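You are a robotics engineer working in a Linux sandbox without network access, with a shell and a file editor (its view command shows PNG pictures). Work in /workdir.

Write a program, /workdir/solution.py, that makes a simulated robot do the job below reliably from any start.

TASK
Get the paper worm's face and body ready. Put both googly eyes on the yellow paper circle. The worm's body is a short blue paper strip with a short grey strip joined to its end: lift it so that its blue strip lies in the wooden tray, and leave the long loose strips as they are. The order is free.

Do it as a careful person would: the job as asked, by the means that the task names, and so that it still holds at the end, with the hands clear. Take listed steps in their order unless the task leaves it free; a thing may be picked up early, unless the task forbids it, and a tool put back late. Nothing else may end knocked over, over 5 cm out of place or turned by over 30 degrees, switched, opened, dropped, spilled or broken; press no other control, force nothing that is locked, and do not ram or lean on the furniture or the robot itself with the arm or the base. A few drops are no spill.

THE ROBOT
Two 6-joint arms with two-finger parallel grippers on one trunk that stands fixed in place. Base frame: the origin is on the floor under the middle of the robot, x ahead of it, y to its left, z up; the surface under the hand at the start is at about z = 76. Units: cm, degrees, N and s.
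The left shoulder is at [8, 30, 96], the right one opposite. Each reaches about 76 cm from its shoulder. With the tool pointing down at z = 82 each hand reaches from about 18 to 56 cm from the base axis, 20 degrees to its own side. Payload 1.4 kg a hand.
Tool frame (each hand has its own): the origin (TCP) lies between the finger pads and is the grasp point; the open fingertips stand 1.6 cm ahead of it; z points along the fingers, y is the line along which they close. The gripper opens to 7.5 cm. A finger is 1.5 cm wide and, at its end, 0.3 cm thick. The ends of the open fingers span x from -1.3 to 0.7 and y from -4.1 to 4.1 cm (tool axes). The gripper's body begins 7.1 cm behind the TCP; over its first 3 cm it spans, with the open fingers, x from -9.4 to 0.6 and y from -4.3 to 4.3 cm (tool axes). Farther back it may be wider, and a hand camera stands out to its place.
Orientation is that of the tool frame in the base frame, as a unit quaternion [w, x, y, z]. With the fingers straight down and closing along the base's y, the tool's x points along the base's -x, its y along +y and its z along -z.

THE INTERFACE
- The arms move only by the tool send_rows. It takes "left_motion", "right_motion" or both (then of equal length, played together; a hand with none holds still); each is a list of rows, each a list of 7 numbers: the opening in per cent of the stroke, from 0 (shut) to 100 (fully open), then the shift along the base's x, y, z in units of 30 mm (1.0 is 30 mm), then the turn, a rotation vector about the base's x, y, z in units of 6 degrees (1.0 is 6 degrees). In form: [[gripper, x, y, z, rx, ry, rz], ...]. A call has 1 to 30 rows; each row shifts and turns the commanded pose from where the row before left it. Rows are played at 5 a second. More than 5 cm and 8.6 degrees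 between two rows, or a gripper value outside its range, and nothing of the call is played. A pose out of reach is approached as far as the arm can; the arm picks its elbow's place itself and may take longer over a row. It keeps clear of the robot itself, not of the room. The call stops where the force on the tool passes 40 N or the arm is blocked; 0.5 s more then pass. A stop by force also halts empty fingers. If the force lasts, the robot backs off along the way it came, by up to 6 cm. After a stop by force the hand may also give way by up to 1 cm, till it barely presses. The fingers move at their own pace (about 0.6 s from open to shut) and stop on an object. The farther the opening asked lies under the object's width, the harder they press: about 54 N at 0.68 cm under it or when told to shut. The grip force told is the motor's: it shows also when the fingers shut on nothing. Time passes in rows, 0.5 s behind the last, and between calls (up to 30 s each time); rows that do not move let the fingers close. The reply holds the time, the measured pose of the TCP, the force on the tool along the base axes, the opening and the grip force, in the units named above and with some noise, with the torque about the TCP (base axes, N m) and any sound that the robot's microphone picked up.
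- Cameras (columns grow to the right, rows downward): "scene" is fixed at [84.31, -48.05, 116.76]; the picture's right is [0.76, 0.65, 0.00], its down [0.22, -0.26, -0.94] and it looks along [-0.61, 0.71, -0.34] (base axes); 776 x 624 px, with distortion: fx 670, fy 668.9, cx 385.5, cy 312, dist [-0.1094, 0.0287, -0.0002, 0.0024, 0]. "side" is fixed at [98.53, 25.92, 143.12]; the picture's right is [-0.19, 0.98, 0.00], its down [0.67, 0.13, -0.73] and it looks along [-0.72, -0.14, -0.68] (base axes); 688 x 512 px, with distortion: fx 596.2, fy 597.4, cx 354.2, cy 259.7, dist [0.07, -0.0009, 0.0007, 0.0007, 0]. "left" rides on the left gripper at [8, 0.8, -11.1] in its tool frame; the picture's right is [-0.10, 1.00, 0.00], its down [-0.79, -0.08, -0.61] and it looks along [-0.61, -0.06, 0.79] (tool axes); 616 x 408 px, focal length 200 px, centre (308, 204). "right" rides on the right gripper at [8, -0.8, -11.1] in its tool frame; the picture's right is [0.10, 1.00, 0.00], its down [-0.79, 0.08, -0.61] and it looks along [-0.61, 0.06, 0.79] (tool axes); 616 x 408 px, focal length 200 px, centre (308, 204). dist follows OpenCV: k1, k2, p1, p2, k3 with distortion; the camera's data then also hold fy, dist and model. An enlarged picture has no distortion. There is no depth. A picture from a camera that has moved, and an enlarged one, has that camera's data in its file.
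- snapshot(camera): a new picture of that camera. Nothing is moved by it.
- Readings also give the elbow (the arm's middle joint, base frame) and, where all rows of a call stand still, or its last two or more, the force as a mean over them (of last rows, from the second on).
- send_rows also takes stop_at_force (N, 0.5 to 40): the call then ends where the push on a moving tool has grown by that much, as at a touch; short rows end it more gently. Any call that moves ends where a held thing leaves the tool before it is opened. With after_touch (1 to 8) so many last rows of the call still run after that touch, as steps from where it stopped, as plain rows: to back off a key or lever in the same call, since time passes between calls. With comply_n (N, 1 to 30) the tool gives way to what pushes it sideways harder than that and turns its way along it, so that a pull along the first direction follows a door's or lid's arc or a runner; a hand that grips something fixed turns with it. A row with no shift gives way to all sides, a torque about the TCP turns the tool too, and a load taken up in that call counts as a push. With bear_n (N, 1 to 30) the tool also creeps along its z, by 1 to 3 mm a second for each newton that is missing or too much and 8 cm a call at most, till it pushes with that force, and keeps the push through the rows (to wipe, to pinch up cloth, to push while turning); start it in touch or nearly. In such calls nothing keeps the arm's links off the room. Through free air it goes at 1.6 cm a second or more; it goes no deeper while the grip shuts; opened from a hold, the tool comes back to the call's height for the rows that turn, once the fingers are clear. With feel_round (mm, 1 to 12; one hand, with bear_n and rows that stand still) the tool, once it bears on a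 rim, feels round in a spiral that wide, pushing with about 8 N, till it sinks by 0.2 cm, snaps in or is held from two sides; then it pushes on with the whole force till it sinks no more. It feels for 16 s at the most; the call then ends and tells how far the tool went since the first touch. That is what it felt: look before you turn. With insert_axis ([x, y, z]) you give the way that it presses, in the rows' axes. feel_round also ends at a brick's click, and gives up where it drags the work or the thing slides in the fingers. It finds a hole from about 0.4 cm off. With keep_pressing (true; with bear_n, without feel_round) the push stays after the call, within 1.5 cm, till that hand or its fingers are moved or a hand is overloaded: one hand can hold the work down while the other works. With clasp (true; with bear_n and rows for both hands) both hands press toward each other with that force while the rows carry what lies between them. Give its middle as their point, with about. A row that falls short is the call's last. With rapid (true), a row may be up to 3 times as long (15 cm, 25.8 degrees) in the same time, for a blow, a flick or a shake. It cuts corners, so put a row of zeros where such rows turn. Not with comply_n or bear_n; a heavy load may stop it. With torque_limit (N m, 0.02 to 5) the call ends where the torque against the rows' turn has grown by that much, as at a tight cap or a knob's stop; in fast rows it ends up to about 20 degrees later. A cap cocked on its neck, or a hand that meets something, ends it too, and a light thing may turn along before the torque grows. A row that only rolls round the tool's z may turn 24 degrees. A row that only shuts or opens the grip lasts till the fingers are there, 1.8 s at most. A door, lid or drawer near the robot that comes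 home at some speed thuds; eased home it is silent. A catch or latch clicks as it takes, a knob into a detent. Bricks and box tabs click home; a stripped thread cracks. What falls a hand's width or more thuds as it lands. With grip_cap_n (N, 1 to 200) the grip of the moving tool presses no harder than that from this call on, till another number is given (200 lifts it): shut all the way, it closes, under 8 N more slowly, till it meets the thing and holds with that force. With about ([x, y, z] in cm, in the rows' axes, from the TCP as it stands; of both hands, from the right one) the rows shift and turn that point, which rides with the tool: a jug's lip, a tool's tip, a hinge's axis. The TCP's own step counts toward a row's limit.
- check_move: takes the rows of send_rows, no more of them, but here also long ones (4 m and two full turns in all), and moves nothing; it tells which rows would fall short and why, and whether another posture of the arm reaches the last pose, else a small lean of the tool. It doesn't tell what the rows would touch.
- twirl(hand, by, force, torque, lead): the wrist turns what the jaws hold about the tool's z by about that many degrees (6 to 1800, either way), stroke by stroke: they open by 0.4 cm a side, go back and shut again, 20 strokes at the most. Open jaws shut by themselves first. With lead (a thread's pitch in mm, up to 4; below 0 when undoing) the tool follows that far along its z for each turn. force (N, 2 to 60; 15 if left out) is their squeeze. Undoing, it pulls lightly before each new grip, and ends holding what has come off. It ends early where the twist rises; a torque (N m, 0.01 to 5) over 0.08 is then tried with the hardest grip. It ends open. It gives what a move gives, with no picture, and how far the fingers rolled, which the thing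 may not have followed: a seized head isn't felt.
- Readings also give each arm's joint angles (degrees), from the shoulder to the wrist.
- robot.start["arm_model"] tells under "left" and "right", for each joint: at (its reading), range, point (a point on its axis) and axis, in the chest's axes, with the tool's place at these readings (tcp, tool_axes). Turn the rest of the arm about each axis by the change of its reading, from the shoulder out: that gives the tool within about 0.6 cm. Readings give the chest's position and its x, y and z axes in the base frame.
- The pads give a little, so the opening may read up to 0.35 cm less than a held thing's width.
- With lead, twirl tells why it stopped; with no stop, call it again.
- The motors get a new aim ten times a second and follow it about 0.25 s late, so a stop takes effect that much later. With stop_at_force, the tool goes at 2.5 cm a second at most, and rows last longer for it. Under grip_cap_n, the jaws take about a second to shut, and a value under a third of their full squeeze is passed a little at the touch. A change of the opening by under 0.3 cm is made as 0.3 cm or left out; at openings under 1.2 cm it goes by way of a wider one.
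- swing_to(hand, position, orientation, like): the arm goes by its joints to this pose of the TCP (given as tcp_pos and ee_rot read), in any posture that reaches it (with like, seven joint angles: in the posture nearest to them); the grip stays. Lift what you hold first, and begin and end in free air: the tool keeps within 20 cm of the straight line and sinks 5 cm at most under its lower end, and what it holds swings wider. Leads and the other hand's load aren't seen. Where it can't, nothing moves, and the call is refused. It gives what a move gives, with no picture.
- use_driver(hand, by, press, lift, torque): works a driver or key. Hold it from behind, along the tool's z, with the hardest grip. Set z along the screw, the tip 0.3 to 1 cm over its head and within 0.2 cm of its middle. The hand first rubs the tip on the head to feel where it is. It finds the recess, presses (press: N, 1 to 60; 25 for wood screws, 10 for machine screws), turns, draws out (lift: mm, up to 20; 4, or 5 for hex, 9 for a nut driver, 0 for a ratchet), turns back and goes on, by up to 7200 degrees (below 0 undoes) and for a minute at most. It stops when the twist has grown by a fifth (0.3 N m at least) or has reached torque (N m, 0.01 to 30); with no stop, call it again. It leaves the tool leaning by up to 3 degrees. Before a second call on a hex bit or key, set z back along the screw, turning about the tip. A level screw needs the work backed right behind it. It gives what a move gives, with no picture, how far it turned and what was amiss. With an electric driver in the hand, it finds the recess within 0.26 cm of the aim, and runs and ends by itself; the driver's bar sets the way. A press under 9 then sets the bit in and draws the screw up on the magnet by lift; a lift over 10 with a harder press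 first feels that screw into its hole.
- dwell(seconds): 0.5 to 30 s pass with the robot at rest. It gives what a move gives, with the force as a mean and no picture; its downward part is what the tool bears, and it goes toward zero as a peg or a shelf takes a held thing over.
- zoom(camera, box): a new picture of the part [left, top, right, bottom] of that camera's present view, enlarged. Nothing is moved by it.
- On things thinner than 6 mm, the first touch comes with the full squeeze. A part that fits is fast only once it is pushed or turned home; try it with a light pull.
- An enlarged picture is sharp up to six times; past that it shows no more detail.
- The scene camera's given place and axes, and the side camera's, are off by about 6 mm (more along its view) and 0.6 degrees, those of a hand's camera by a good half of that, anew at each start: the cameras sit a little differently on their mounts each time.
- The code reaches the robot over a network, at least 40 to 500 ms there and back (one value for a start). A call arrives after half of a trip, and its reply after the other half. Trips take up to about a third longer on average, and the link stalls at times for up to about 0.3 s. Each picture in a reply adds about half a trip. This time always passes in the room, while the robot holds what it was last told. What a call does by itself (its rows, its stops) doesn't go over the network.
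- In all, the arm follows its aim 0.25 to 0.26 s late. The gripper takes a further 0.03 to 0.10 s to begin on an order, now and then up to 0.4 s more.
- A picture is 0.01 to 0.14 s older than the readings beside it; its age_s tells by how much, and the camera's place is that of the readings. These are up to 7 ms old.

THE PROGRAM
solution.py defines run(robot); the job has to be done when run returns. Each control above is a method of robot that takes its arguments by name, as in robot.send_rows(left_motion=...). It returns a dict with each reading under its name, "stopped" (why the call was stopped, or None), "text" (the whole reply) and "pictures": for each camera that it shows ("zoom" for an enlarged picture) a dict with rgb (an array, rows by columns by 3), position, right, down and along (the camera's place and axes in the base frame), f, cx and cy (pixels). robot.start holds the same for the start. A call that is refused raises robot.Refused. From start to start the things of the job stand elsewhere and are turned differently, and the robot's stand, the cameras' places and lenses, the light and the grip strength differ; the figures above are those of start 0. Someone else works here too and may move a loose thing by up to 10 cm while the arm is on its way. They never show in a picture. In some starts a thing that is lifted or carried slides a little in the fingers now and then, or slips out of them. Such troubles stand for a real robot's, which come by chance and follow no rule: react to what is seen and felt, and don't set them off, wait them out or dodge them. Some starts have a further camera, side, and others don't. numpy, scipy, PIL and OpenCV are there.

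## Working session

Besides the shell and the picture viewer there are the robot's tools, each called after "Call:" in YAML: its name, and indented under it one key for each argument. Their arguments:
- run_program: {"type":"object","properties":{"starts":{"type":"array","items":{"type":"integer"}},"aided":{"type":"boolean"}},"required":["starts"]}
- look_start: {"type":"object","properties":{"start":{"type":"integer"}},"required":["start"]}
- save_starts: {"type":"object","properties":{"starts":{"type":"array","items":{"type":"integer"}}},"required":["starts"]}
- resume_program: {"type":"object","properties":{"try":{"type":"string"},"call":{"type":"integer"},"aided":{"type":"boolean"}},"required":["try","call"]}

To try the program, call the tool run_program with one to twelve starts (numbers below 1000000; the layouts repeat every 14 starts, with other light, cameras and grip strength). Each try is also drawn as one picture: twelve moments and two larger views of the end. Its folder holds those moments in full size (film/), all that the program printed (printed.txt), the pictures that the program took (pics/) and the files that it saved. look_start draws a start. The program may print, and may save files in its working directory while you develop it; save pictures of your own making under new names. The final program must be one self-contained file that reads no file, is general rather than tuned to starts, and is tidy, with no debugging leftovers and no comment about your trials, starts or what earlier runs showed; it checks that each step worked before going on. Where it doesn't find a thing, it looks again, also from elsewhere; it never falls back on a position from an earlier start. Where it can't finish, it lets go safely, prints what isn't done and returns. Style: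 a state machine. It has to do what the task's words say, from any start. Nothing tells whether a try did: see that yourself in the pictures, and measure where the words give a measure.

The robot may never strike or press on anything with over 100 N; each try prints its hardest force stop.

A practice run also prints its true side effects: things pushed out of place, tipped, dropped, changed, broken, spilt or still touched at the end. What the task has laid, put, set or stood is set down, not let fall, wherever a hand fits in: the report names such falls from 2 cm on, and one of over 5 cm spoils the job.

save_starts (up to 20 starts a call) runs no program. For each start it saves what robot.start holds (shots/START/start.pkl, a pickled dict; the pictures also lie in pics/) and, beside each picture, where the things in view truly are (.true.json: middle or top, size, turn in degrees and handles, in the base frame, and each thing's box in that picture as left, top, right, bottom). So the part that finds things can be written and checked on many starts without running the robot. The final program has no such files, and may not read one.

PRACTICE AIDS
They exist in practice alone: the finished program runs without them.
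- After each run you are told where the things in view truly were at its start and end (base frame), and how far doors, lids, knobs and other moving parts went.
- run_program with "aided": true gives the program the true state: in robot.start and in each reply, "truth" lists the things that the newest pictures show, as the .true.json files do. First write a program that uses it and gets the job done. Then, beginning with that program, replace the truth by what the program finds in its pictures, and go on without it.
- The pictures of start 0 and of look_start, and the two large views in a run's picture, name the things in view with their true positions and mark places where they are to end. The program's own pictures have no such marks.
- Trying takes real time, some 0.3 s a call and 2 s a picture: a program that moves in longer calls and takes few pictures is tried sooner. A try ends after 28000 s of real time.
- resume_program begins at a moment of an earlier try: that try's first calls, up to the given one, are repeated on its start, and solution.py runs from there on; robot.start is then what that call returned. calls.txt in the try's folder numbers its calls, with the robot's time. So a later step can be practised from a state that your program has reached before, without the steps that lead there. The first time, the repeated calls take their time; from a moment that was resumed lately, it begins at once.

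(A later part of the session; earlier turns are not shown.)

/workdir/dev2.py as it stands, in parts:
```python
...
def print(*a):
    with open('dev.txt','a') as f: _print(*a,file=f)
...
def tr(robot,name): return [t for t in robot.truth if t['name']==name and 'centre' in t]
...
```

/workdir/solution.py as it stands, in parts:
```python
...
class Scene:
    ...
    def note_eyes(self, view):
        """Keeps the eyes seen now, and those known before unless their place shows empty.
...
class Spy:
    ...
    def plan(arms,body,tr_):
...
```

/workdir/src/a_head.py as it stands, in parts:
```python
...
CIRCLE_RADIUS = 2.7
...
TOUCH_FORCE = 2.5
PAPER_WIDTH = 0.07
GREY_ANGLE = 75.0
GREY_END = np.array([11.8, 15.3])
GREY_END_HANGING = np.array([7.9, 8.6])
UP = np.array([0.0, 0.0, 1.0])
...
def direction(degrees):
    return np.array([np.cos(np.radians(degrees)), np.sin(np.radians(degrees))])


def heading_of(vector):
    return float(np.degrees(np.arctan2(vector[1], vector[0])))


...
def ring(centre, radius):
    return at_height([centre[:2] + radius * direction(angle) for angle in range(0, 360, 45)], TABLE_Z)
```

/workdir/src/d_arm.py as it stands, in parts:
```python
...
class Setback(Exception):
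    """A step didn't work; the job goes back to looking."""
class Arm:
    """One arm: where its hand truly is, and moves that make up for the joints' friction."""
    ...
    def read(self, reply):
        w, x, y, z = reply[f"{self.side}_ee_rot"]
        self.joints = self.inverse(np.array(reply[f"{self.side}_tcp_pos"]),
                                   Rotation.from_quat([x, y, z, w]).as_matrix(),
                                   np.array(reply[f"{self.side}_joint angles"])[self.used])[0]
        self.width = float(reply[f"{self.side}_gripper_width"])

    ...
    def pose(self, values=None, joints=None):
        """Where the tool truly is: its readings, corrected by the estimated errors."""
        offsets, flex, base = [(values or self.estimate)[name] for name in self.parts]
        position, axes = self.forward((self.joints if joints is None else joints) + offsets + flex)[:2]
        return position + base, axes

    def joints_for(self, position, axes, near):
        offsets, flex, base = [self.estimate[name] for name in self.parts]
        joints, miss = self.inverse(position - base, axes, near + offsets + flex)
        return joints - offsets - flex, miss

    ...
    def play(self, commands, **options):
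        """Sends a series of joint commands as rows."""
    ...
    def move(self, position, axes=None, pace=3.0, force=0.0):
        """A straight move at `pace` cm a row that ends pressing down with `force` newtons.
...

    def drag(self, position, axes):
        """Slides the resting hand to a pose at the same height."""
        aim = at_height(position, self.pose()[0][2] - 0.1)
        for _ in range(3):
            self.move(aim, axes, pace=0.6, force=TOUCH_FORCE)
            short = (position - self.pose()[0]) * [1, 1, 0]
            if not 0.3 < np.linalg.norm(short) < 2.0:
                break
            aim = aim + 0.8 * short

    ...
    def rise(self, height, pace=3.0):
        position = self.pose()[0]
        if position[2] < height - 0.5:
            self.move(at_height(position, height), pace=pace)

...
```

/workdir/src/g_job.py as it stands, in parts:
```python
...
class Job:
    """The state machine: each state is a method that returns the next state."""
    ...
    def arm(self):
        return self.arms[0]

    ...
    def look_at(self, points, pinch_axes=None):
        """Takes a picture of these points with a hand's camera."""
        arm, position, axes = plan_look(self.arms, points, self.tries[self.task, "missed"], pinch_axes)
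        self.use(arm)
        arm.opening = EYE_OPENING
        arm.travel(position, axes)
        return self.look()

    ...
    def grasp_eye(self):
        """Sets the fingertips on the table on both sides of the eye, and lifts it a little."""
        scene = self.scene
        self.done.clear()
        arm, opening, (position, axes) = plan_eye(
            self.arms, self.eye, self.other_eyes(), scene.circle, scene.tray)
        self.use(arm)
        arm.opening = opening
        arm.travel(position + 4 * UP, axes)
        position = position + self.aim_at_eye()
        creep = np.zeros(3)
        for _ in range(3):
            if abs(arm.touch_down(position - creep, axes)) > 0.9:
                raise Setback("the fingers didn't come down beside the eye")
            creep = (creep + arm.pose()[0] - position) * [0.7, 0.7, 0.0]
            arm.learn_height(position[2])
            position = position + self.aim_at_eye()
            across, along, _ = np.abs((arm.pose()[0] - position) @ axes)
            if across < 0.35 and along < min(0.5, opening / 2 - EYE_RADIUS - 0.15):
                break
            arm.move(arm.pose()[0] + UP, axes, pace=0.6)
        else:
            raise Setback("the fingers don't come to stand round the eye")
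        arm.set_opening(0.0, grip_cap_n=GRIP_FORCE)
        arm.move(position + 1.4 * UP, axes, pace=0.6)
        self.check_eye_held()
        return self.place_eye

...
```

```bash
cd /workdir && python - <<'E'
s=open('/workdir/src/d_arm.py').read()
s=s.replace('''    def drag(self, position, axes):''','''    def ease_off(self, gap):
        """Takes the weight off the resting hand and lifts it by a hair."""
        position, axes = self.pose()
        for extra in (0.0, 0.08, 0.16, 0.24):
            self.move(position + (gap + extra) * UP, axes)
            if self.pose()[0][2] > position[2] + gap - 0.05:
                break

    def drag(self, position, axes):''')
open('/workdir/src/d_arm.py','w').write(s)
s=open('/workdir/src/g_job.py').read()
s=s.replace('''            raise Setback("the fingers don't come to stand round the eye")
''','''            raise Setback("the fingers don't come to stand round the eye")
        if np.linalg.norm(self.eye - scene.circle) < CIRCLE_RADIUS + opening / 2 + 0.6:
            arm.ease_off(PAPER_GAP)
''')
open('/workdir/src/g_job.py','w').write(s)
s=open('/workdir/src/a_head.py').read()
s=s.replace('PAPER_WIDTH = 0.07\n','PAPER_WIDTH = 0.07\nPAPER_GAP = 0.15\n')
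open('/workdir/src/a_head.py','w').write(s)
E
cat > hook_e.py <<'E'

def HOOK(robot,job):
    S=job.scene;plan=[(0.15,2.3),(0.22,2.6),(0.1,3.1),(0.15,2.3),(0.15,1.2)];st=dict(i=-1,z=0)
    job.task='eyes';Job.MOST_TRIES={'body':0,'eyes':22}
    def show(tag):
        robot.snapshot(camera=job.arm.side);c=tr(robot,'paper circle');e=tr(robot,'googly eye')
        print('  EXP',tag,'tcp z %.2f'%job.arm.pose()[0][2],'w',job.arm.width,'eyes',[(np.array(x['centre'])-(c[0]['centre'] if c else 0)).round(1).tolist() for x in e],c and (c[0]['centre'],c[0]['lies_open']))
    f=Arm.ease_off
    def eo(a,gap):
        z=a.pose()[0];n=robot.n;f(a,gap);print('  EXP ease',gap,a.pose()[0]-z,robot.n-n)
    Arm.ease_off=eo
    def spot(arm,circle,others): return circle-plan[min(st['i'],len(plan)-1)][1]*direction(heading_of(circle-arm.base)+60*st['i'])
    globals()['spot_for_eye']=spot
    def face(self):
        st['i']+=1
        v=self.look_at(np.vstack([ring(S.circle,4)]+[ring(e,1.5) for e in S.eyes]));S.note_eyes(v);show('face')
        if st['i']>=len(plan): return self.finish
        globals()['PAPER_GAP']=plan[st['i']-1][0]
        self.eye=min(S.eyes,key=lambda e:np.linalg.norm(e-S.circle));return self.grasp_eye
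    face.__name__='inspect_face';Job.inspect_face=face
    p=Job.place_eye
    def pl(self): show('lifted');return p(self)
    pl.__name__='place_eye';Job.place_eye=pl
E
cat src/*.py dev2.py hook_e.py > solution.py
```

```text
(no output)
```

Call:
run_program:
  starts: [42,46,47]
  aided: true

```text
start 42: the program ran to its end; ended at 139 s after 94 calls; force stops 0; side effects: none; picture: runs/024_start42/film.png
truly, at the start (base frame, cm): googly eye middle [34.0, 2.0, 76.2], turned -90.0 degrees; paper circle middle [43.0, -2.0, 76.0], its own corners [[41.1, -0.1, 76.0], [41.1, -3.9, 76.0], [44.9, -3.9, 76.0], [44.9, -0.1, 76.0]], 100% lying open; googly eye middle [34.0, -6.0, 76.2], turned -90.0 degrees; folded paper strip middle [64.4, 11.8, 76.4], its own corners [[53.7, 9.1, 76.0], [68.9, 11.1, 76.2], [72.1, 14.5, 76.3], [53.6, 11.8, 76.1]], 94% lying open; wooden tray top [34.0, 26.2, 76.5], turned 87.0 degrees; wooden tray middle [34.0, 26.2, 77.2], turned 87.0 degrees; pen cap middle [54.7, 45.5, 76.6], turned -171.0 degrees; paper strip middle [68.8, 25.9, 76.1], its own corners [[83.7, 24.6, 76.2], [54.4, 29.6, 76.2], [53.9, 26.9, 76.1], [83.2, 22.1, 76.1]], 100% lying open; paper strip middle [69.1, 26.8, 76.1], its own corners [[84.0, 27.8, 76.3], [54.3, 28.1, 76.1], [54.3, 25.5, 76.1], [84.0, 25.6, 76.2]], 100% lying open; folded paper strip middle [71.0, 18.8, 76.5], its own corners [[70.7, 27.1, 76.3], [68.8, 10.9, 76.2], [71.8, 14.5, 76.3], [74.1, 29.4, 76.1]], 94% lying open; paper strip middle [69.2, 29.6, 76.0], its own corners [[84.1, 30.7, 76.1], [54.3, 30.9, 76.1], [54.3, 28.3, 76.1], [84.0, 28.1, 76.1]], 100% lying open; paper strip middle [69.2, 32.2, 76.1], its own corners [[84.0, 33.1, 76.1], [54.3, 33.5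, 76.2], [54.3, 31.0, 76.2], [84.1, 30.9, 76.1]], 100% lying open; paper strip middle [68.6, 33.2, 76.1], its own corners [[83.0, 36.2, 76.1], [53.7, 32.5, 76.1], [54.2, 29.9, 76.3], [83.6, 33.6, 76.0]], 100% lying open; paper strip middle [68.6, 35.0, 76.1], its own corners [[82.4, 39.8, 76.1], [54.0, 32.7, 76.1], [54.7, 30.2, 76.0], [83.1, 37.2, 76.1]], 100% lying open; glue cap middle [64.0, -22.0, 83.4], turned -90.0 degrees; felt pen middle [53.8, 50.9, 76.6], turned -171.0 degrees
truly, at the end (base frame, cm): googly eye middle [34.0, 2.0, 76.2], turned -90.0 degrees; paper circle middle [42.9, -2.0, 76.0], its own corners [[41.1, 0.0, 76.0], [40.9, -3.8, 76.0], [44.7, -4.0, 76.0], [44.9, -0.2, 76.0]], 100% lying open; googly eye middle [41.5, -3.5, 76.2], turned -92.0 degrees; folded paper strip middle [64.4, 11.8, 76.4], its own corners [[53.7, 9.1, 76.0], [68.9, 11.1, 76.2], [72.1, 14.5, 76.3], [53.6, 11.8, 76.1]], 94% lying open; wooden tray top [34.0, 26.2, 76.5], turned 87.0 degrees; wooden tray middle [34.0, 26.2, 77.2], turned 87.0 degrees
truly, parts that move: glue stick knob turns from 0 (shut) to 360 (open) degrees: -0 at the start, -0 to -0 on the way, -0 at the end

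start 46: the program ran to its end; ended at 159 s after 116 calls; force stops 0; side effects: none; picture: runs/024_start46/film.png
truly, at the start (base frame, cm): googly eye middle [39.0, 7.0, 76.2], turned -90.0 degrees; paper circle middle [48.0, 3.0, 76.0], its own corners [[46.1, 4.9, 76.0], [46.1, 1.1, 76.0], [49.9, 1.1, 76.0], [49.9, 4.9, 76.0]], 100% lying open; googly eye middle [39.0, -1.0, 76.2], turned -90.0 degrees; folded paper strip middle [69.4, 16.8, 76.4], its own corners [[58.7, 14.1, 76.0], [73.9, 16.1, 76.2], [77.1, 19.4, 76.3], [58.6, 16.8, 76.1]], 94% lying open; wooden tray top [47.0, 19.4, 76.5], turned -165.0 degrees; wooden tray middle [47.0, 19.4, 77.2], turned -165.0 degrees; glue cap middle [69.0, -17.0, 83.4], turned -90.0 degrees; glue stick middle [69.0, -17.0, 80.3], turned -90.0 degrees; glue stick knob middle [69.0, -17.0, 76.6], turned to -0.0 degrees (shut 0.0, open 360.0); pen cap middle [59.7, 50.5, 76.6], turned -171.0 degrees; paper slip middle [61.5, -37.0, 76.0], its own corners [[57.4, -32.0, 76.0], [58.2, -42.5, 76.0], [65.5, -42.0, 76.0], [64.8, -31.5, 76.0]], 100% lying open
truly, at the end (base frame, cm): googly eye middle [46.3, 4.1, 76.2], turned -61.0 degrees; paper circle middle [48.0, 3.0, 76.0], its own corners [[46.1, 4.9, 76.0], [46.1, 1.1, 76.0], [49.9, 1.1, 76.0], [49.9, 4.9, 76.0]], 100% lying open; googly eye middle [39.0, -1.0, 76.2], turned -90.0 degrees; folded paper strip middle [69.4, 16.8, 76.4], its own corners [[58.7, 14.1, 76.0], [73.9, 16.1, 76.2], [77.1, 19.4, 76.3], [58.6, 16.8, 76.1]], 94% lying open; wooden tray top [47.0, 19.4, 76.5], turned -165.0 degrees; wooden tray middle [47.0, 19.4, 77.2], turned -165.0 degrees
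truly, parts that move: glue stick knob turns from 0 (shut) to 360 (open) degrees: -0 at the start, -0 to -0 on the way, -0 at the end

start 47: the program ran to its end; ended at 162 s after 100 calls; force stops 0; side effects: none; picture: runs/024_start47/film.png
truly, at the start (base frame, cm): googly eye middle [29.0, 12.0, 76.2], turned -90.0 degrees; paper circle middle [38.0, 8.0, 76.0], its own corners [[36.1, 9.9, 76.0], [36.1, 6.1, 76.0], [39.9, 6.1, 76.0], [39.9, 9.9, 76.0]], 100% lying open; googly eye middle [29.0, 4.0, 76.2], turned -90.0 degrees; folded paper strip middle [59.4, 21.8, 76.4], its own corners [[48.7, 19.1, 76.0], [63.9, 21.1, 76.2], [67.1, 24.5, 76.3], [48.6, 21.8, 76.1]], 94% lying open; wooden tray top [36.1, 25.2, 76.5], turned 170.0 degrees; wooden tray middle [36.1, 25.2, 77.2], turned 170.0 degrees; glue cap middle [59.0, -12.0, 83.4], turned -90.0 degrees; glue stick middle [59.0, -12.0, 80.3], turned -90.0 degrees; pen cap middle [49.7, 55.5, 76.6], turned -171.0 degrees; glue stick knob middle [59.0, -12.0, 76.6], turned to -0.0 degrees (shut 0.0, open 360.0); paper strip middle [63.8, 35.9, 76.1], its own corners [[78.7, 34.6, 76.2], [49.4, 39.6, 76.2], [49.0, 36.9, 76.1], [78.2, 32.1, 76.1]], 100% lying open; paper strip middle [64.1, 36.8, 76.1], its own corners [[79.0, 37.8, 76.3], [49.3, 38.1, 76.1], [49.3, 35.5, 76.1], [79.0, 35.6, 76.2]], 100% lying open; paper strip middle [63.7, 5.4, 76.1], its own corners [[73.0, 17.2, 76.1], [52.8, -4.6, 76.1], [54.6, -6.4, 76.1], [74.8, 15.5, 76.1]], 100% lying open; paper strip middle [64.2, 39.6, 76.0], its own corners [[79.1, 40.7, 76.1], [49.3, 40.9, 76.1], [49.3, 38.3, 76.1], [79.0, 38.1, 76.1]], 100% lying open; paper strip middle [64.2, 42.2, 76.1], its own corners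 [[79.0, 43.1, 76.1], [49.3, 43.5, 76.2], [49.3, 41.0, 76.2], [79.1, 40.9, 76.1]], 100% lying open; paper strip middle [63.6, 43.2, 76.1], its own corners [[78.0, 46.2, 76.1], [48.7, 42.5, 76.1], [49.2, 39.9, 76.3], [78.6, 43.6, 76.0]], 100% lying open
truly, at the end (base frame, cm): googly eye middle [36.1, 9.5, 76.2], turned -79.0 degrees; paper circle middle [38.0, 8.0, 76.0], its own corners [[36.1, 10.0, 76.0], [36.0, 6.2, 76.0], [39.8, 6.1, 76.0], [39.9, 9.9, 76.0]], 100% lying open; googly eye middle [29.0, 4.0, 76.2], turned -90.0 degrees; folded paper strip middle [59.4, 21.8, 76.4], its own corners [[48.7, 19.1, 76.0], [63.9, 21.1, 76.2], [67.1, 24.5, 76.3], [48.6, 21.8, 76.1]], 94% lying open; wooden tray top [36.1, 25.2, 76.5], turned 170.0 degrees; wooden tray middle [36.1, 25.2, 77.2], turned 170.0 degrees
truly, parts that move: glue stick knob turns from 0 (shut) to 360 (open) degrees: -0 at the start, -0 to -0 on the way, -0 at the end
```

```bash
cd /workdir && for d in runs/024_*; do echo == $d; grep -E 'EXP|Setback|Error|opening 0|touch' $d/dev.txt | cut -c1-135; done
```

```text
== runs/024_start42
  EXP face tcp z 87.54 w 3.38 eyes [[-9.0, 4.0, 0.2], [-9.0, -4.0, 0.2]] ([43.0, -2.0, 76.0], 1.0)
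 13  23.5   touch right dz -0.15 xy [0.07 0.01] at [33.49 -6.18 77.6 ] rot [ 0.1 -0.1  0.2] [-0.4, -1.0, 4.9]
 15  26.8   opening 0.0 -> 1.42 12.4
  EXP lifted tcp z 78.80 w 1.42 eyes [[-9.0, 4.0, 0.2], [-8.9, -4.1, 1.3]] ([43.0, -2.0, 76.0], 1.0)
 21  34.5   touch right dz 0.10 xy [-0.01  0.11] at [40.91 -3.45 77.6 ] rot [-0.  -0.1  0.1] [-0.9, -0.9, 6.2]
  EXP face tcp z 86.18 w 3.41 eyes [[-8.9, 4.1, 0.2], [-1.6, -1.2, 0.2]] ([42.9, -2.1, 76.0], 1.0)
 34  53.4   touch right dz 0.26 xy [0.08 0.07] at [41.14 -3.41 77.6 ] rot [ 0.3 -0.4  0.1] [-0.9, 0.3, 6.1]
  EXP ease 0.15 [ 0.02 -0.08  0.21] 1
 37  57.6   opening 0.0 -> 0.0 23.7
Setback in grasp_eye: the fingers hold no eye
  EXP face tcp z 86.47 w 3.41 eyes [[-8.9, 4.0, 0.2], [-1.4, -1.5, 0.2]] ([42.9, -2.0, 76.0], 1.0)
 52  77.8   touch right dz 0.36 xy [0.12 0.08] at [41.31 -3.7  77.6 ] rot [ 0.1 -0.2  0.1] [0.0, 1.8, 6.2]
  EXP ease 0.22 [-0.04 -0.05  0.39] 1
 55  82.4   opening 0.0 -> 0.0 0.1
Setback in grasp_eye: the fingers hold no eye
  EXP face tcp z 86.51 w 3.41 eyes [[-8.9, 4.0, 0.2], [-1.4, -1.5, 0.2]] ([42.9, -2.0, 76.0], 1.0)
 67  99.5   touch right dz 0.30 xy [-0.09 -0.11] at [41.29 -3.71 77.6 ] rot [-0.1  0.5 -0.1] [-3.4, -2.0, 5.8]
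  EXP ease 0.1 [-0.06 -0.18  0.29] 1
 70 103.7   opening 0.0 -> 1.39 9.1
Setback in grasp_eye: the right arm stopped: stopped in row 3 (right hand): the held thing left the tool; the commanded pose is now the
  EXP face tcp z 86.81 w 3.41 eyes [[-8.9, 4.0, 0.2], [-1.4, -1.5, 0.2]] ([42.9, -2.0, 76.0], 1.0)
 82 120.8   touch right dz 0.33 xy [0.04 0.06] at [41.24 -3.84 77.6 ] rot [ 0.1 -0.  -0.1] [4.4, 3.6, 7.0]
  EXP ease 0.15 [-0.14 -0.21  0.27] 1
 85 125.4   opening 0.0 -> 0.0 41.8
Setback in grasp_eye: the fingers hold no eye
  EXP face tcp z 86.38 w 3.41 eyes [[-8.9, 4.0, 0.2], [-1.4, -1.5, 0.2]] ([42.9, -2.0, 76.0], 1.0)
== runs/024_start46
  EXP face tcp z 87.00 w 3.43 eyes [[-9.0, 4.0, 0.2], [-9.0, -4.0, 0.2]] ([48.0, 3.0, 76.0], 1.0)
 11  19.4   touch left dz 0.18 xy [ 0.13 -0.17] at [39.03  7.15 77.6 ] rot [-0.4 -0.  -0.1] [0.5, 0.0, 6.0]
 13  23.1   opening 0.0 -> 1.4 12.1
  EXP lifted tcp z 78.88 w 1.4 eyes [[-9.2, 4.2, 1.4], [-9.0, -4.0, 0.2]] ([48.0, 3.0, 76.0], 1.0)
 19  31.9   touch left dz 0.16 xy [ 0.08 -0.22] at [46.    4.21 77.59] rot [-0.2 -0.4 -0. ] [-3.0, 2.0, 3.9]
  EXP face tcp z 84.48 w 3.39 eyes [[-1.8, 1.0, 0.2], [-9.0, -4.0, 0.2]] ([48.0, 3.0, 76.0], 1.0)
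 33  49.7   touch left dz 0.32 xy [ 0.03 -0.01] at [46.06  4.04 77.59] rot [-0.3  0.1 -0. ] [1.4, -0.3, 6.0]
  EXP ease 0.15 [0.05 0.09 0.24] 1
 36  54.5   opening 0.0 -> 0.08 0.1
Setback in grasp_eye: the fingers hold no eye
  EXP face tcp z 84.16 w 3.35 eyes [[-1.7, 1.1, 0.2], [-9.0, -4.0, 0.2]] ([48.0, 3.0, 76.0], 1.0)
 56  79.2   touch left dz 0.31 xy [ 0.23 -0.21] at [46.11  4.19 77.59] rot [-0.4 -0.5 -0. ] [4.8, -3.6, 6.8]
 62  86.2   touch left dz 0.25 xy [-0.17  0.08] at [45.91  4.35 77.59] rot [ 0.1  0.5 -0.2] [4.5, -1.9, 7.2]
  EXP ease 0.22 [ 0.3  -0.19  0.83] 1
 65  90.8   opening 0.0 -> 0.0 38.9
Setback in grasp_eye: the fingers hold no eye
  EXP face tcp z 84.44 w 3.39 eyes [[-1.7, 1.1, 0.2], [-9.0, -4.0, 0.2]] ([48.0, 3.0, 76.0], 1.0)
 82 112.4   touch left dz 0.30 xy [-0.  -0.1] at [46.17  4.21 77.59] rot [-0.   0.1 -0.1] [1.6, -2.1, 5.8]
  EXP ease 0.1 [ 0.11 -0.05  0.34] 1
 85 117.1   opening 0.0 -> 0.0 0.1
Setback in grasp_eye: the fingers hold no eye
  EXP face tcp z 84.16 w 3.39 eyes [[-1.7, 1.1, 0.2], [-9.0, -4.0, 0.2]] ([48.0, 3.0, 76.0], 1.0)
102 138.6   touch left dz 0.30 xy [-0.04 -0.01] at [46.1   4.18 77.59] rot [-0.3  0.  -0.1] [-2.1, 1.2, 5.3]
  EXP ease 0.15 [-0.03  0.09  0.15] 1
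105 143.3   opening 0.0 -> 0.0 22.9
Setback in grasp_eye: the fingers hold no eye
  EXP face tcp z 84.28 w 3.39 eyes [[-1.7, 1.1, 0.2], [-9.0, -4.0, 0.2]] ([48.0, 3.0, 76.0], 1.0)
== runs/024_start47
  EXP face tcp z 87.22 w 3.43 eyes [[-9.0, 4.0, 0.2], [-9.0, -4.0, 0.2]] ([38.0, 8.0, 76.0], 1.0)
 12  21.9   touch left dz 0.34 xy [-0.08 -0.12] at [28.78 12.35 77.6 ] rot [0.1 0.1 0. ] [1.9, -1.0, 8.3]
 14  25.9   opening 0.0 -> 1.39 11.2
  EXP lifted tcp z 79.01 w 1.39 eyes [[-9.2, 3.8, 1.4], [-9.0, -4.0, 0.2]] ([38.0, 8.0, 76.0], 1.0)
 20  35.4   touch left dz 0.19 xy [0.04 0.04] at [35.85  9.5  77.6 ] rot [-0.1  0.1  0.2] [0.1, -0.7, 6.5]
  EXP face tcp z 86.15 w 3.4 eyes [[-1.9, 1.5, 0.2], [-9.0, -4.0, 0.2]] ([38.0, 8.0, 76.0], 1.0)
 34  55.6   touch left dz 0.35 xy [ 0.01 -0.02] at [35.84  9.72 77.6 ] rot [-0.4 -0.1 -0.1] [2.2, -2.2, 8.4]
  EXP ease 0.15 [ 0.05 -0.05  0.28] 1
 37  61.0   opening 0.0 -> 0.0 0.2
Setback in grasp_eye: the fingers hold no eye
  EXP face tcp z 85.95 w 3.4 eyes [[-1.9, 1.5, 0.2], [-9.0, -4.0, 0.2]] ([38.0, 8.0, 76.0], 1.0)
 52  83.5   touch left dz 0.48 xy [-0.14  0.08] at [35.86  9.73 77.6 ] rot [0.1 0.1 0.2] [0.0, -0.7, 7.1]
  EXP ease 0.22 [-0.18  0.18  0.31] 1
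 55  89.0   opening 0.0 -> 0.0 0.1
Setback in grasp_eye: the fingers hold no eye
  EXP face tcp z 85.92 w 3.4 eyes [[-1.9, 1.5, 0.2], [-9.0, -4.0, 0.2]] ([38.0, 8.0, 76.0], 1.0)
 67 107.8   touch left dz 0.44 xy [-0.04  0.06] at [35.86  9.75 77.6 ] rot [-0.1 -0.  -0. ] [-0.5, 0.2, 7.1]
  EXP ease 0.1 [-0.19  0.14  0.25] 1
 70 113.4   opening 0.0 -> 0.0 27.9
Setback in grasp_eye: the fingers hold no eye
  EXP face tcp z 85.83 w 3.4 eyes [[-1.9, 1.5, 0.2], [-9.0, -4.0, 0.2]] ([38.0, 8.0, 76.0], 1.0)
 84 134.7   touch left dz 0.42 xy [-0.05  0.05] at [35.86  9.79 77.6 ] rot [ 0.1  0.1 -0. ] [0.9, 0.3, 8.2]
  EXP ease 0.15 [-0.24  0.17  0.34] 1
 87 140.0   opening 0.0 -> 0.1 0.0
Setback in grasp_eye: the fingers hold no eye
  EXP face tcp z 84.73 w 3.4 eyes [[-1.9, 1.5, 0.2], [-9.0, -4.0, 0.2]] ([38.0, 8.0, 76.0], 1.0)
```

```bash
cd /workdir && python - <<'E'
s=open('/workdir/src/d_arm.py').read()
old=s[s.index('    def ease_off'):s.index('    def drag')]
new='''    def ease_off(self, rise):
        """Takes the weight off the resting hand by degrees, till it just begins to rise."""
        position, axes = self.pose()
        step = self.joints_for(position + 0.05 * UP, axes, self.joints)[0] - self.joints
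        brink = self.joints + self.lag.mean(axis=0) \\
            + np.clip(step / 0.01, -1, 1) * np.ptp(self.lag, axis=0) / 2
        self.push = np.zeros(6)
        for count in range(-14, 8):
            self.play([brink + count * step])
            if self.pose()[0][2] > position[2] + rise:
                break

'''
s=s.replace(old,new)
open('/workdir/src/d_arm.py','w').write(s)
s=open('hook_e.py').read()
s=s.replace("plan=[(0.15,2.3),(0.22,2.6),(0.1,3.1),(0.15,2.3),(0.15,1.2)]","plan=[(0.07,2.3),(0.04,2.6),(0.02,3.1),(0.04,2.3),(0.04,1.2)]")
s=s.replace("print('  EXP ease',gap,a.pose()[0]-z,robot.n-n)","print('  EXP ease',gap,a.pose()[0]-z,robot.n-n,'\\n  EXP',np.round([l[2][a.side+'_tcp_pos'][2]-robot.log[n-2][2][a.side+'_tcp_pos'][2] for l in robot.log[n:]],2))")
open('hook_e.py','w').write(s)
E
cat src/*.py dev2.py hook_e.py > solution.py
```

```text
(no output)
```

Call:
run_program:
  starts: [46,50]
  aided: true

```text
start 46: the program ran to its end; ended at 128 s after 90 calls; force stops 0; side effects: eye tipped; eye is still touched; picture: runs/025_start46/film.png
truly, at the start (base frame, cm): googly eye middle [39.0, 7.0, 76.2], turned -90.0 degrees; paper circle middle [48.0, 3.0, 76.0], its own corners [[46.1, 4.9, 76.0], [46.1, 1.1, 76.0], [49.9, 1.1, 76.0], [49.9, 4.9, 76.0]], 100% lying open; googly eye middle [39.0, -1.0, 76.2], turned -90.0 degrees; folded paper strip middle [69.4, 16.8, 76.4], its own corners [[58.7, 14.1, 76.0], [73.9, 16.1, 76.2], [77.1, 19.4, 76.3], [58.6, 16.8, 76.1]], 94% lying open; wooden tray top [47.0, 19.4, 76.5], turned -165.0 degrees; wooden tray middle [47.0, 19.4, 77.2], turned -165.0 degrees; glue cap middle [69.0, -17.0, 83.4], turned -90.0 degrees; glue stick middle [69.0, -17.0, 80.3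], turned -90.0 degrees; glue stick knob middle [69.0, -17.0, 76.6], turned to -0.0 degrees (shut 0.0, open 360.0); pen cap middle [59.7, 50.5, 76.6], turned -171.0 degrees; paper slip middle [61.5, -37.0, 76.0], its own corners [[57.4, -32.0, 76.0], [58.2, -42.5, 76.0], [65.5, -42.0, 76.0], [64.8, -31.5, 76.0]], 100% lying open
truly, at the end (base frame, cm): googly eye middle [30.6, 28.3, 114.5], turned 97.0 degrees; paper circle middle [46.9, 2.7, 76.5], its own corners [[44.6, 3.3, 76.3], [45.6, 1.2, 76.0], [49.0, 1.2, 76.6], [48.0, 4.7, 76.1]], 89% lying open; googly eye middle [39.0, -1.0, 76.2], turned -90.0 degrees; folded paper strip middle [69.4, 16.8, 76.4], its own corners [[58.7, 14.1, 76.0], [73.9, 16.1, 76.2], [77.1, 19.4, 76.3], [58.6, 16.8, 76.1]], 94% lying open; wooden tray top [47.0, 19.4, 76.5], turned -165.0 degrees; wooden tray middle [47.0, 19.4, 77.2], turned -165.0 degrees
truly, parts that move: glue stick knob turns from 0 (shut) to 360 (open) degrees: -0 at the start, -0 to -0 on the way, -0 at the end

start 50: the program ran to its end; ended at 211 s after 128 calls; force stops 0; side effects: face disc was pushed out of place; picture: runs/025_start50/film.png
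truly, at the start (base frame, cm): googly eye middle [34.0, 12.0, 76.2], turned -90.0 degrees; paper circle middle [43.0, 8.0, 76.0], its own corners [[41.1, 9.9, 76.0], [41.1, 6.1, 76.0], [44.9, 6.1, 76.0], [44.9, 9.9, 76.0]], 100% lying open; googly eye middle [34.0, 4.0, 76.2], turned -90.0 degrees; folded paper strip middle [64.4, 21.8, 76.4], its own corners [[53.7, 19.1, 76.0], [68.9, 21.1, 76.2], [72.1, 24.5, 76.3], [53.6, 21.8, 76.1]], 94% lying open; wooden tray top [42.2, 37.1, 76.5], turned 9.0 degrees; wooden tray middle [42.2, 37.1, 77.2], turned 9.0 degrees; glue cap middle [64.0, -12.0, 83.4], turned -90.0 degrees; glue stick middle [64.0, -12.0, 80.3], turned -90.0 degrees; glue stick knob middle [64.0, -12.0, 76.6], turned to -0.0 degrees (shut 0.0, open 360.0); pen cap middle [54.7, 55.5, 76.6], turned -171.0 degrees
truly, at the end (base frame, cm): googly eye middle [44.2, 8.4, 76.2], turned -54.0 degrees; paper circle middle [46.5, 3.8, 76.8], its own corners [[44.2, 3.7, 76.4], [46.0, 2.3, 76.3], [48.8, 2.8, 77.7], [47.0, 5.6, 76.4]], 66% lying open; googly eye middle [34.0, 4.0, 76.2], turned -90.0 degrees; folded paper strip middle [64.4, 21.8, 76.4], its own corners [[53.7, 19.1, 76.0], [68.9, 21.1, 76.2], [72.1, 24.5, 76.3], [53.6, 21.8, 76.1]], 94% lying open; wooden tray top [42.2, 37.1, 76.5], turned 9.0 degrees; wooden tray middle [42.2, 37.1, 77.2], turned 9.0 degrees
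truly, parts that move: glue stick knob turns from 0 (shut) to 360 (open) degrees: -0 at the start, -0 to -0 on the way, -0 at the end
```

```bash
cd /workdir && for d in runs/025_*; do echo == $d; grep -E 'EXP|Setback|Error|opening 0' $d/dev.txt | cut -c1-135; done
```

```text
== runs/025_start46
  EXP face tcp z 87.00 w 3.43 eyes [[-9.0, 4.0, 0.2], [-9.0, -4.0, 0.2]] ([48.0, 3.0, 76.0], 1.0)
 14  24.2   opening 0.0 -> 1.4 12.3
  EXP lifted tcp z 78.67 w 1.4 eyes [[-9.1, 4.1, 1.2], [-9.0, -4.0, 0.2]] ([48.0, 3.0, 76.0], 1.0)
  EXP face tcp z 84.70 w 3.39 eyes [[-1.9, 1.3, 0.2], [-8.6, -3.6, 0.2]] ([47.6, 2.6, 76.0], 1.0)
  EXP ease 0.07 [0.1  0.07 0.08] 1 
  EXP [0.08]
 39  57.2   opening 0.0 -> 0.35 12.3
Setback in grasp_eye: the fingers hold no eye
  EXP face tcp z 84.15 w 3.35 eyes [[-1.4, -3.0, 5.3], [-7.9, -3.7, -0.3]] ([46.9, 2.7, 76.5], 0.89)
Setback in grasp_eye: the eye is not where it was
  EXP face tcp z 84.65 w 3.35 eyes [[-2.2, -4.5, 5.8], [-7.9, -3.7, -0.3]] ([46.9, 2.7, 76.5], 0.89)
Setback in grasp_eye: the eye is not where it was
  EXP face tcp z 84.35 w 3.35 eyes [[-2.7, -4.8, 5.4], [-7.9, -3.7, -0.3]] ([46.9, 2.7, 76.5], 0.89)
Setback in grasp_eye: the eye is not where it was
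  EXP face tcp z 85.01 w 3.35 eyes [[-2.3, -5.3, 5.9], [-7.9, -3.7, -0.3]] ([46.9, 2.7, 76.5], 0.89)
== runs/025_start50
  EXP face tcp z 86.51 w 3.36 eyes [[-9.0, 4.0, 0.2], [-9.0, -4.0, 0.2]] ([43.0, 8.0, 76.0], 1.0)
 14  27.9   opening 0.0 -> 1.4 12.5
  EXP lifted tcp z 79.09 w 1.4 eyes [[-9.0, 3.9, 1.5], [-9.0, -4.0, 0.2]] ([43.0, 8.0, 76.0], 1.0)
  EXP face tcp z 85.84 w 3.39 eyes [[-1.8, 1.1, 0.2], [-9.0, -4.0, 0.2]] ([43.0, 8.0, 76.0], 1.0)
  EXP ease 0.07 [-0.01 -0.04  0.1 ] 1 
  EXP [0.1]
 36  65.7   opening 0.0 -> 0.17 25.2
Setback in grasp_eye: the fingers hold no eye
  EXP face tcp z 85.50 w 3.36 eyes [[-2.7, 2.5, -0.6], [-8.5, -3.6, -0.6]] ([42.5, 7.6, 76.8], 0.65)
  EXP ease 0.04 [0.04 0.05 0.11] 1 
  EXP [0.11]
 55  98.7   opening 0.0 -> 1.44 9.2
  EXP lifted tcp z 78.79 w 1.44 eyes [[-3.1, 2.5, 0.4], [-8.7, -3.8, -0.6]] ([42.7, 7.8, 76.8], 0.62)
Setback in place_eye: the circle is not where it was
  EXP face tcp z 88.41 w 3.43 eyes [[-3.4, 0.0, -0.6], [-12.6, -0.9, -0.6]] ([46.6, 4.9, 76.8], 0.67)
  EXP ease 0.02 [ 0.02 -0.02  0.11] 1 
  EXP [0.11]
 87 148.1   opening 0.0 -> 1.44 6.3
  EXP lifted tcp z 78.93 w 1.44 eyes [[-3.0, 0.1, 0.5], [-12.4, -0.7, -0.6]] ([46.4, 4.7, 76.8], 0.66)
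Setback in place_eye: the circle is not where it was
  EXP face tcp z 86.57 w 3.43 eyes [[-0.7, 2.8, -0.6], [-12.1, 0.1, -0.6]] ([46.1, 3.9, 76.8], 0.67)
  EXP ease 0.04 [0.03 0.04 0.12] 1 
  EXP [0.12]
111 182.5   opening 0.0 -> 1.44 6.2
  EXP lifted tcp z 78.91 w 1.44 eyes [[-1.1, 3.0, 0.4], [-12.5, 0.2, -0.6]] ([46.5, 3.8, 76.8], 0.66)
Setback in place_eye: the circle is not where it was
  EXP face tcp z 85.52 w 3.43 eyes [[-2.3, 4.6, -0.6], [-12.5, 0.2, -0.6]] ([46.5, 3.8, 76.8], 0.66)
```

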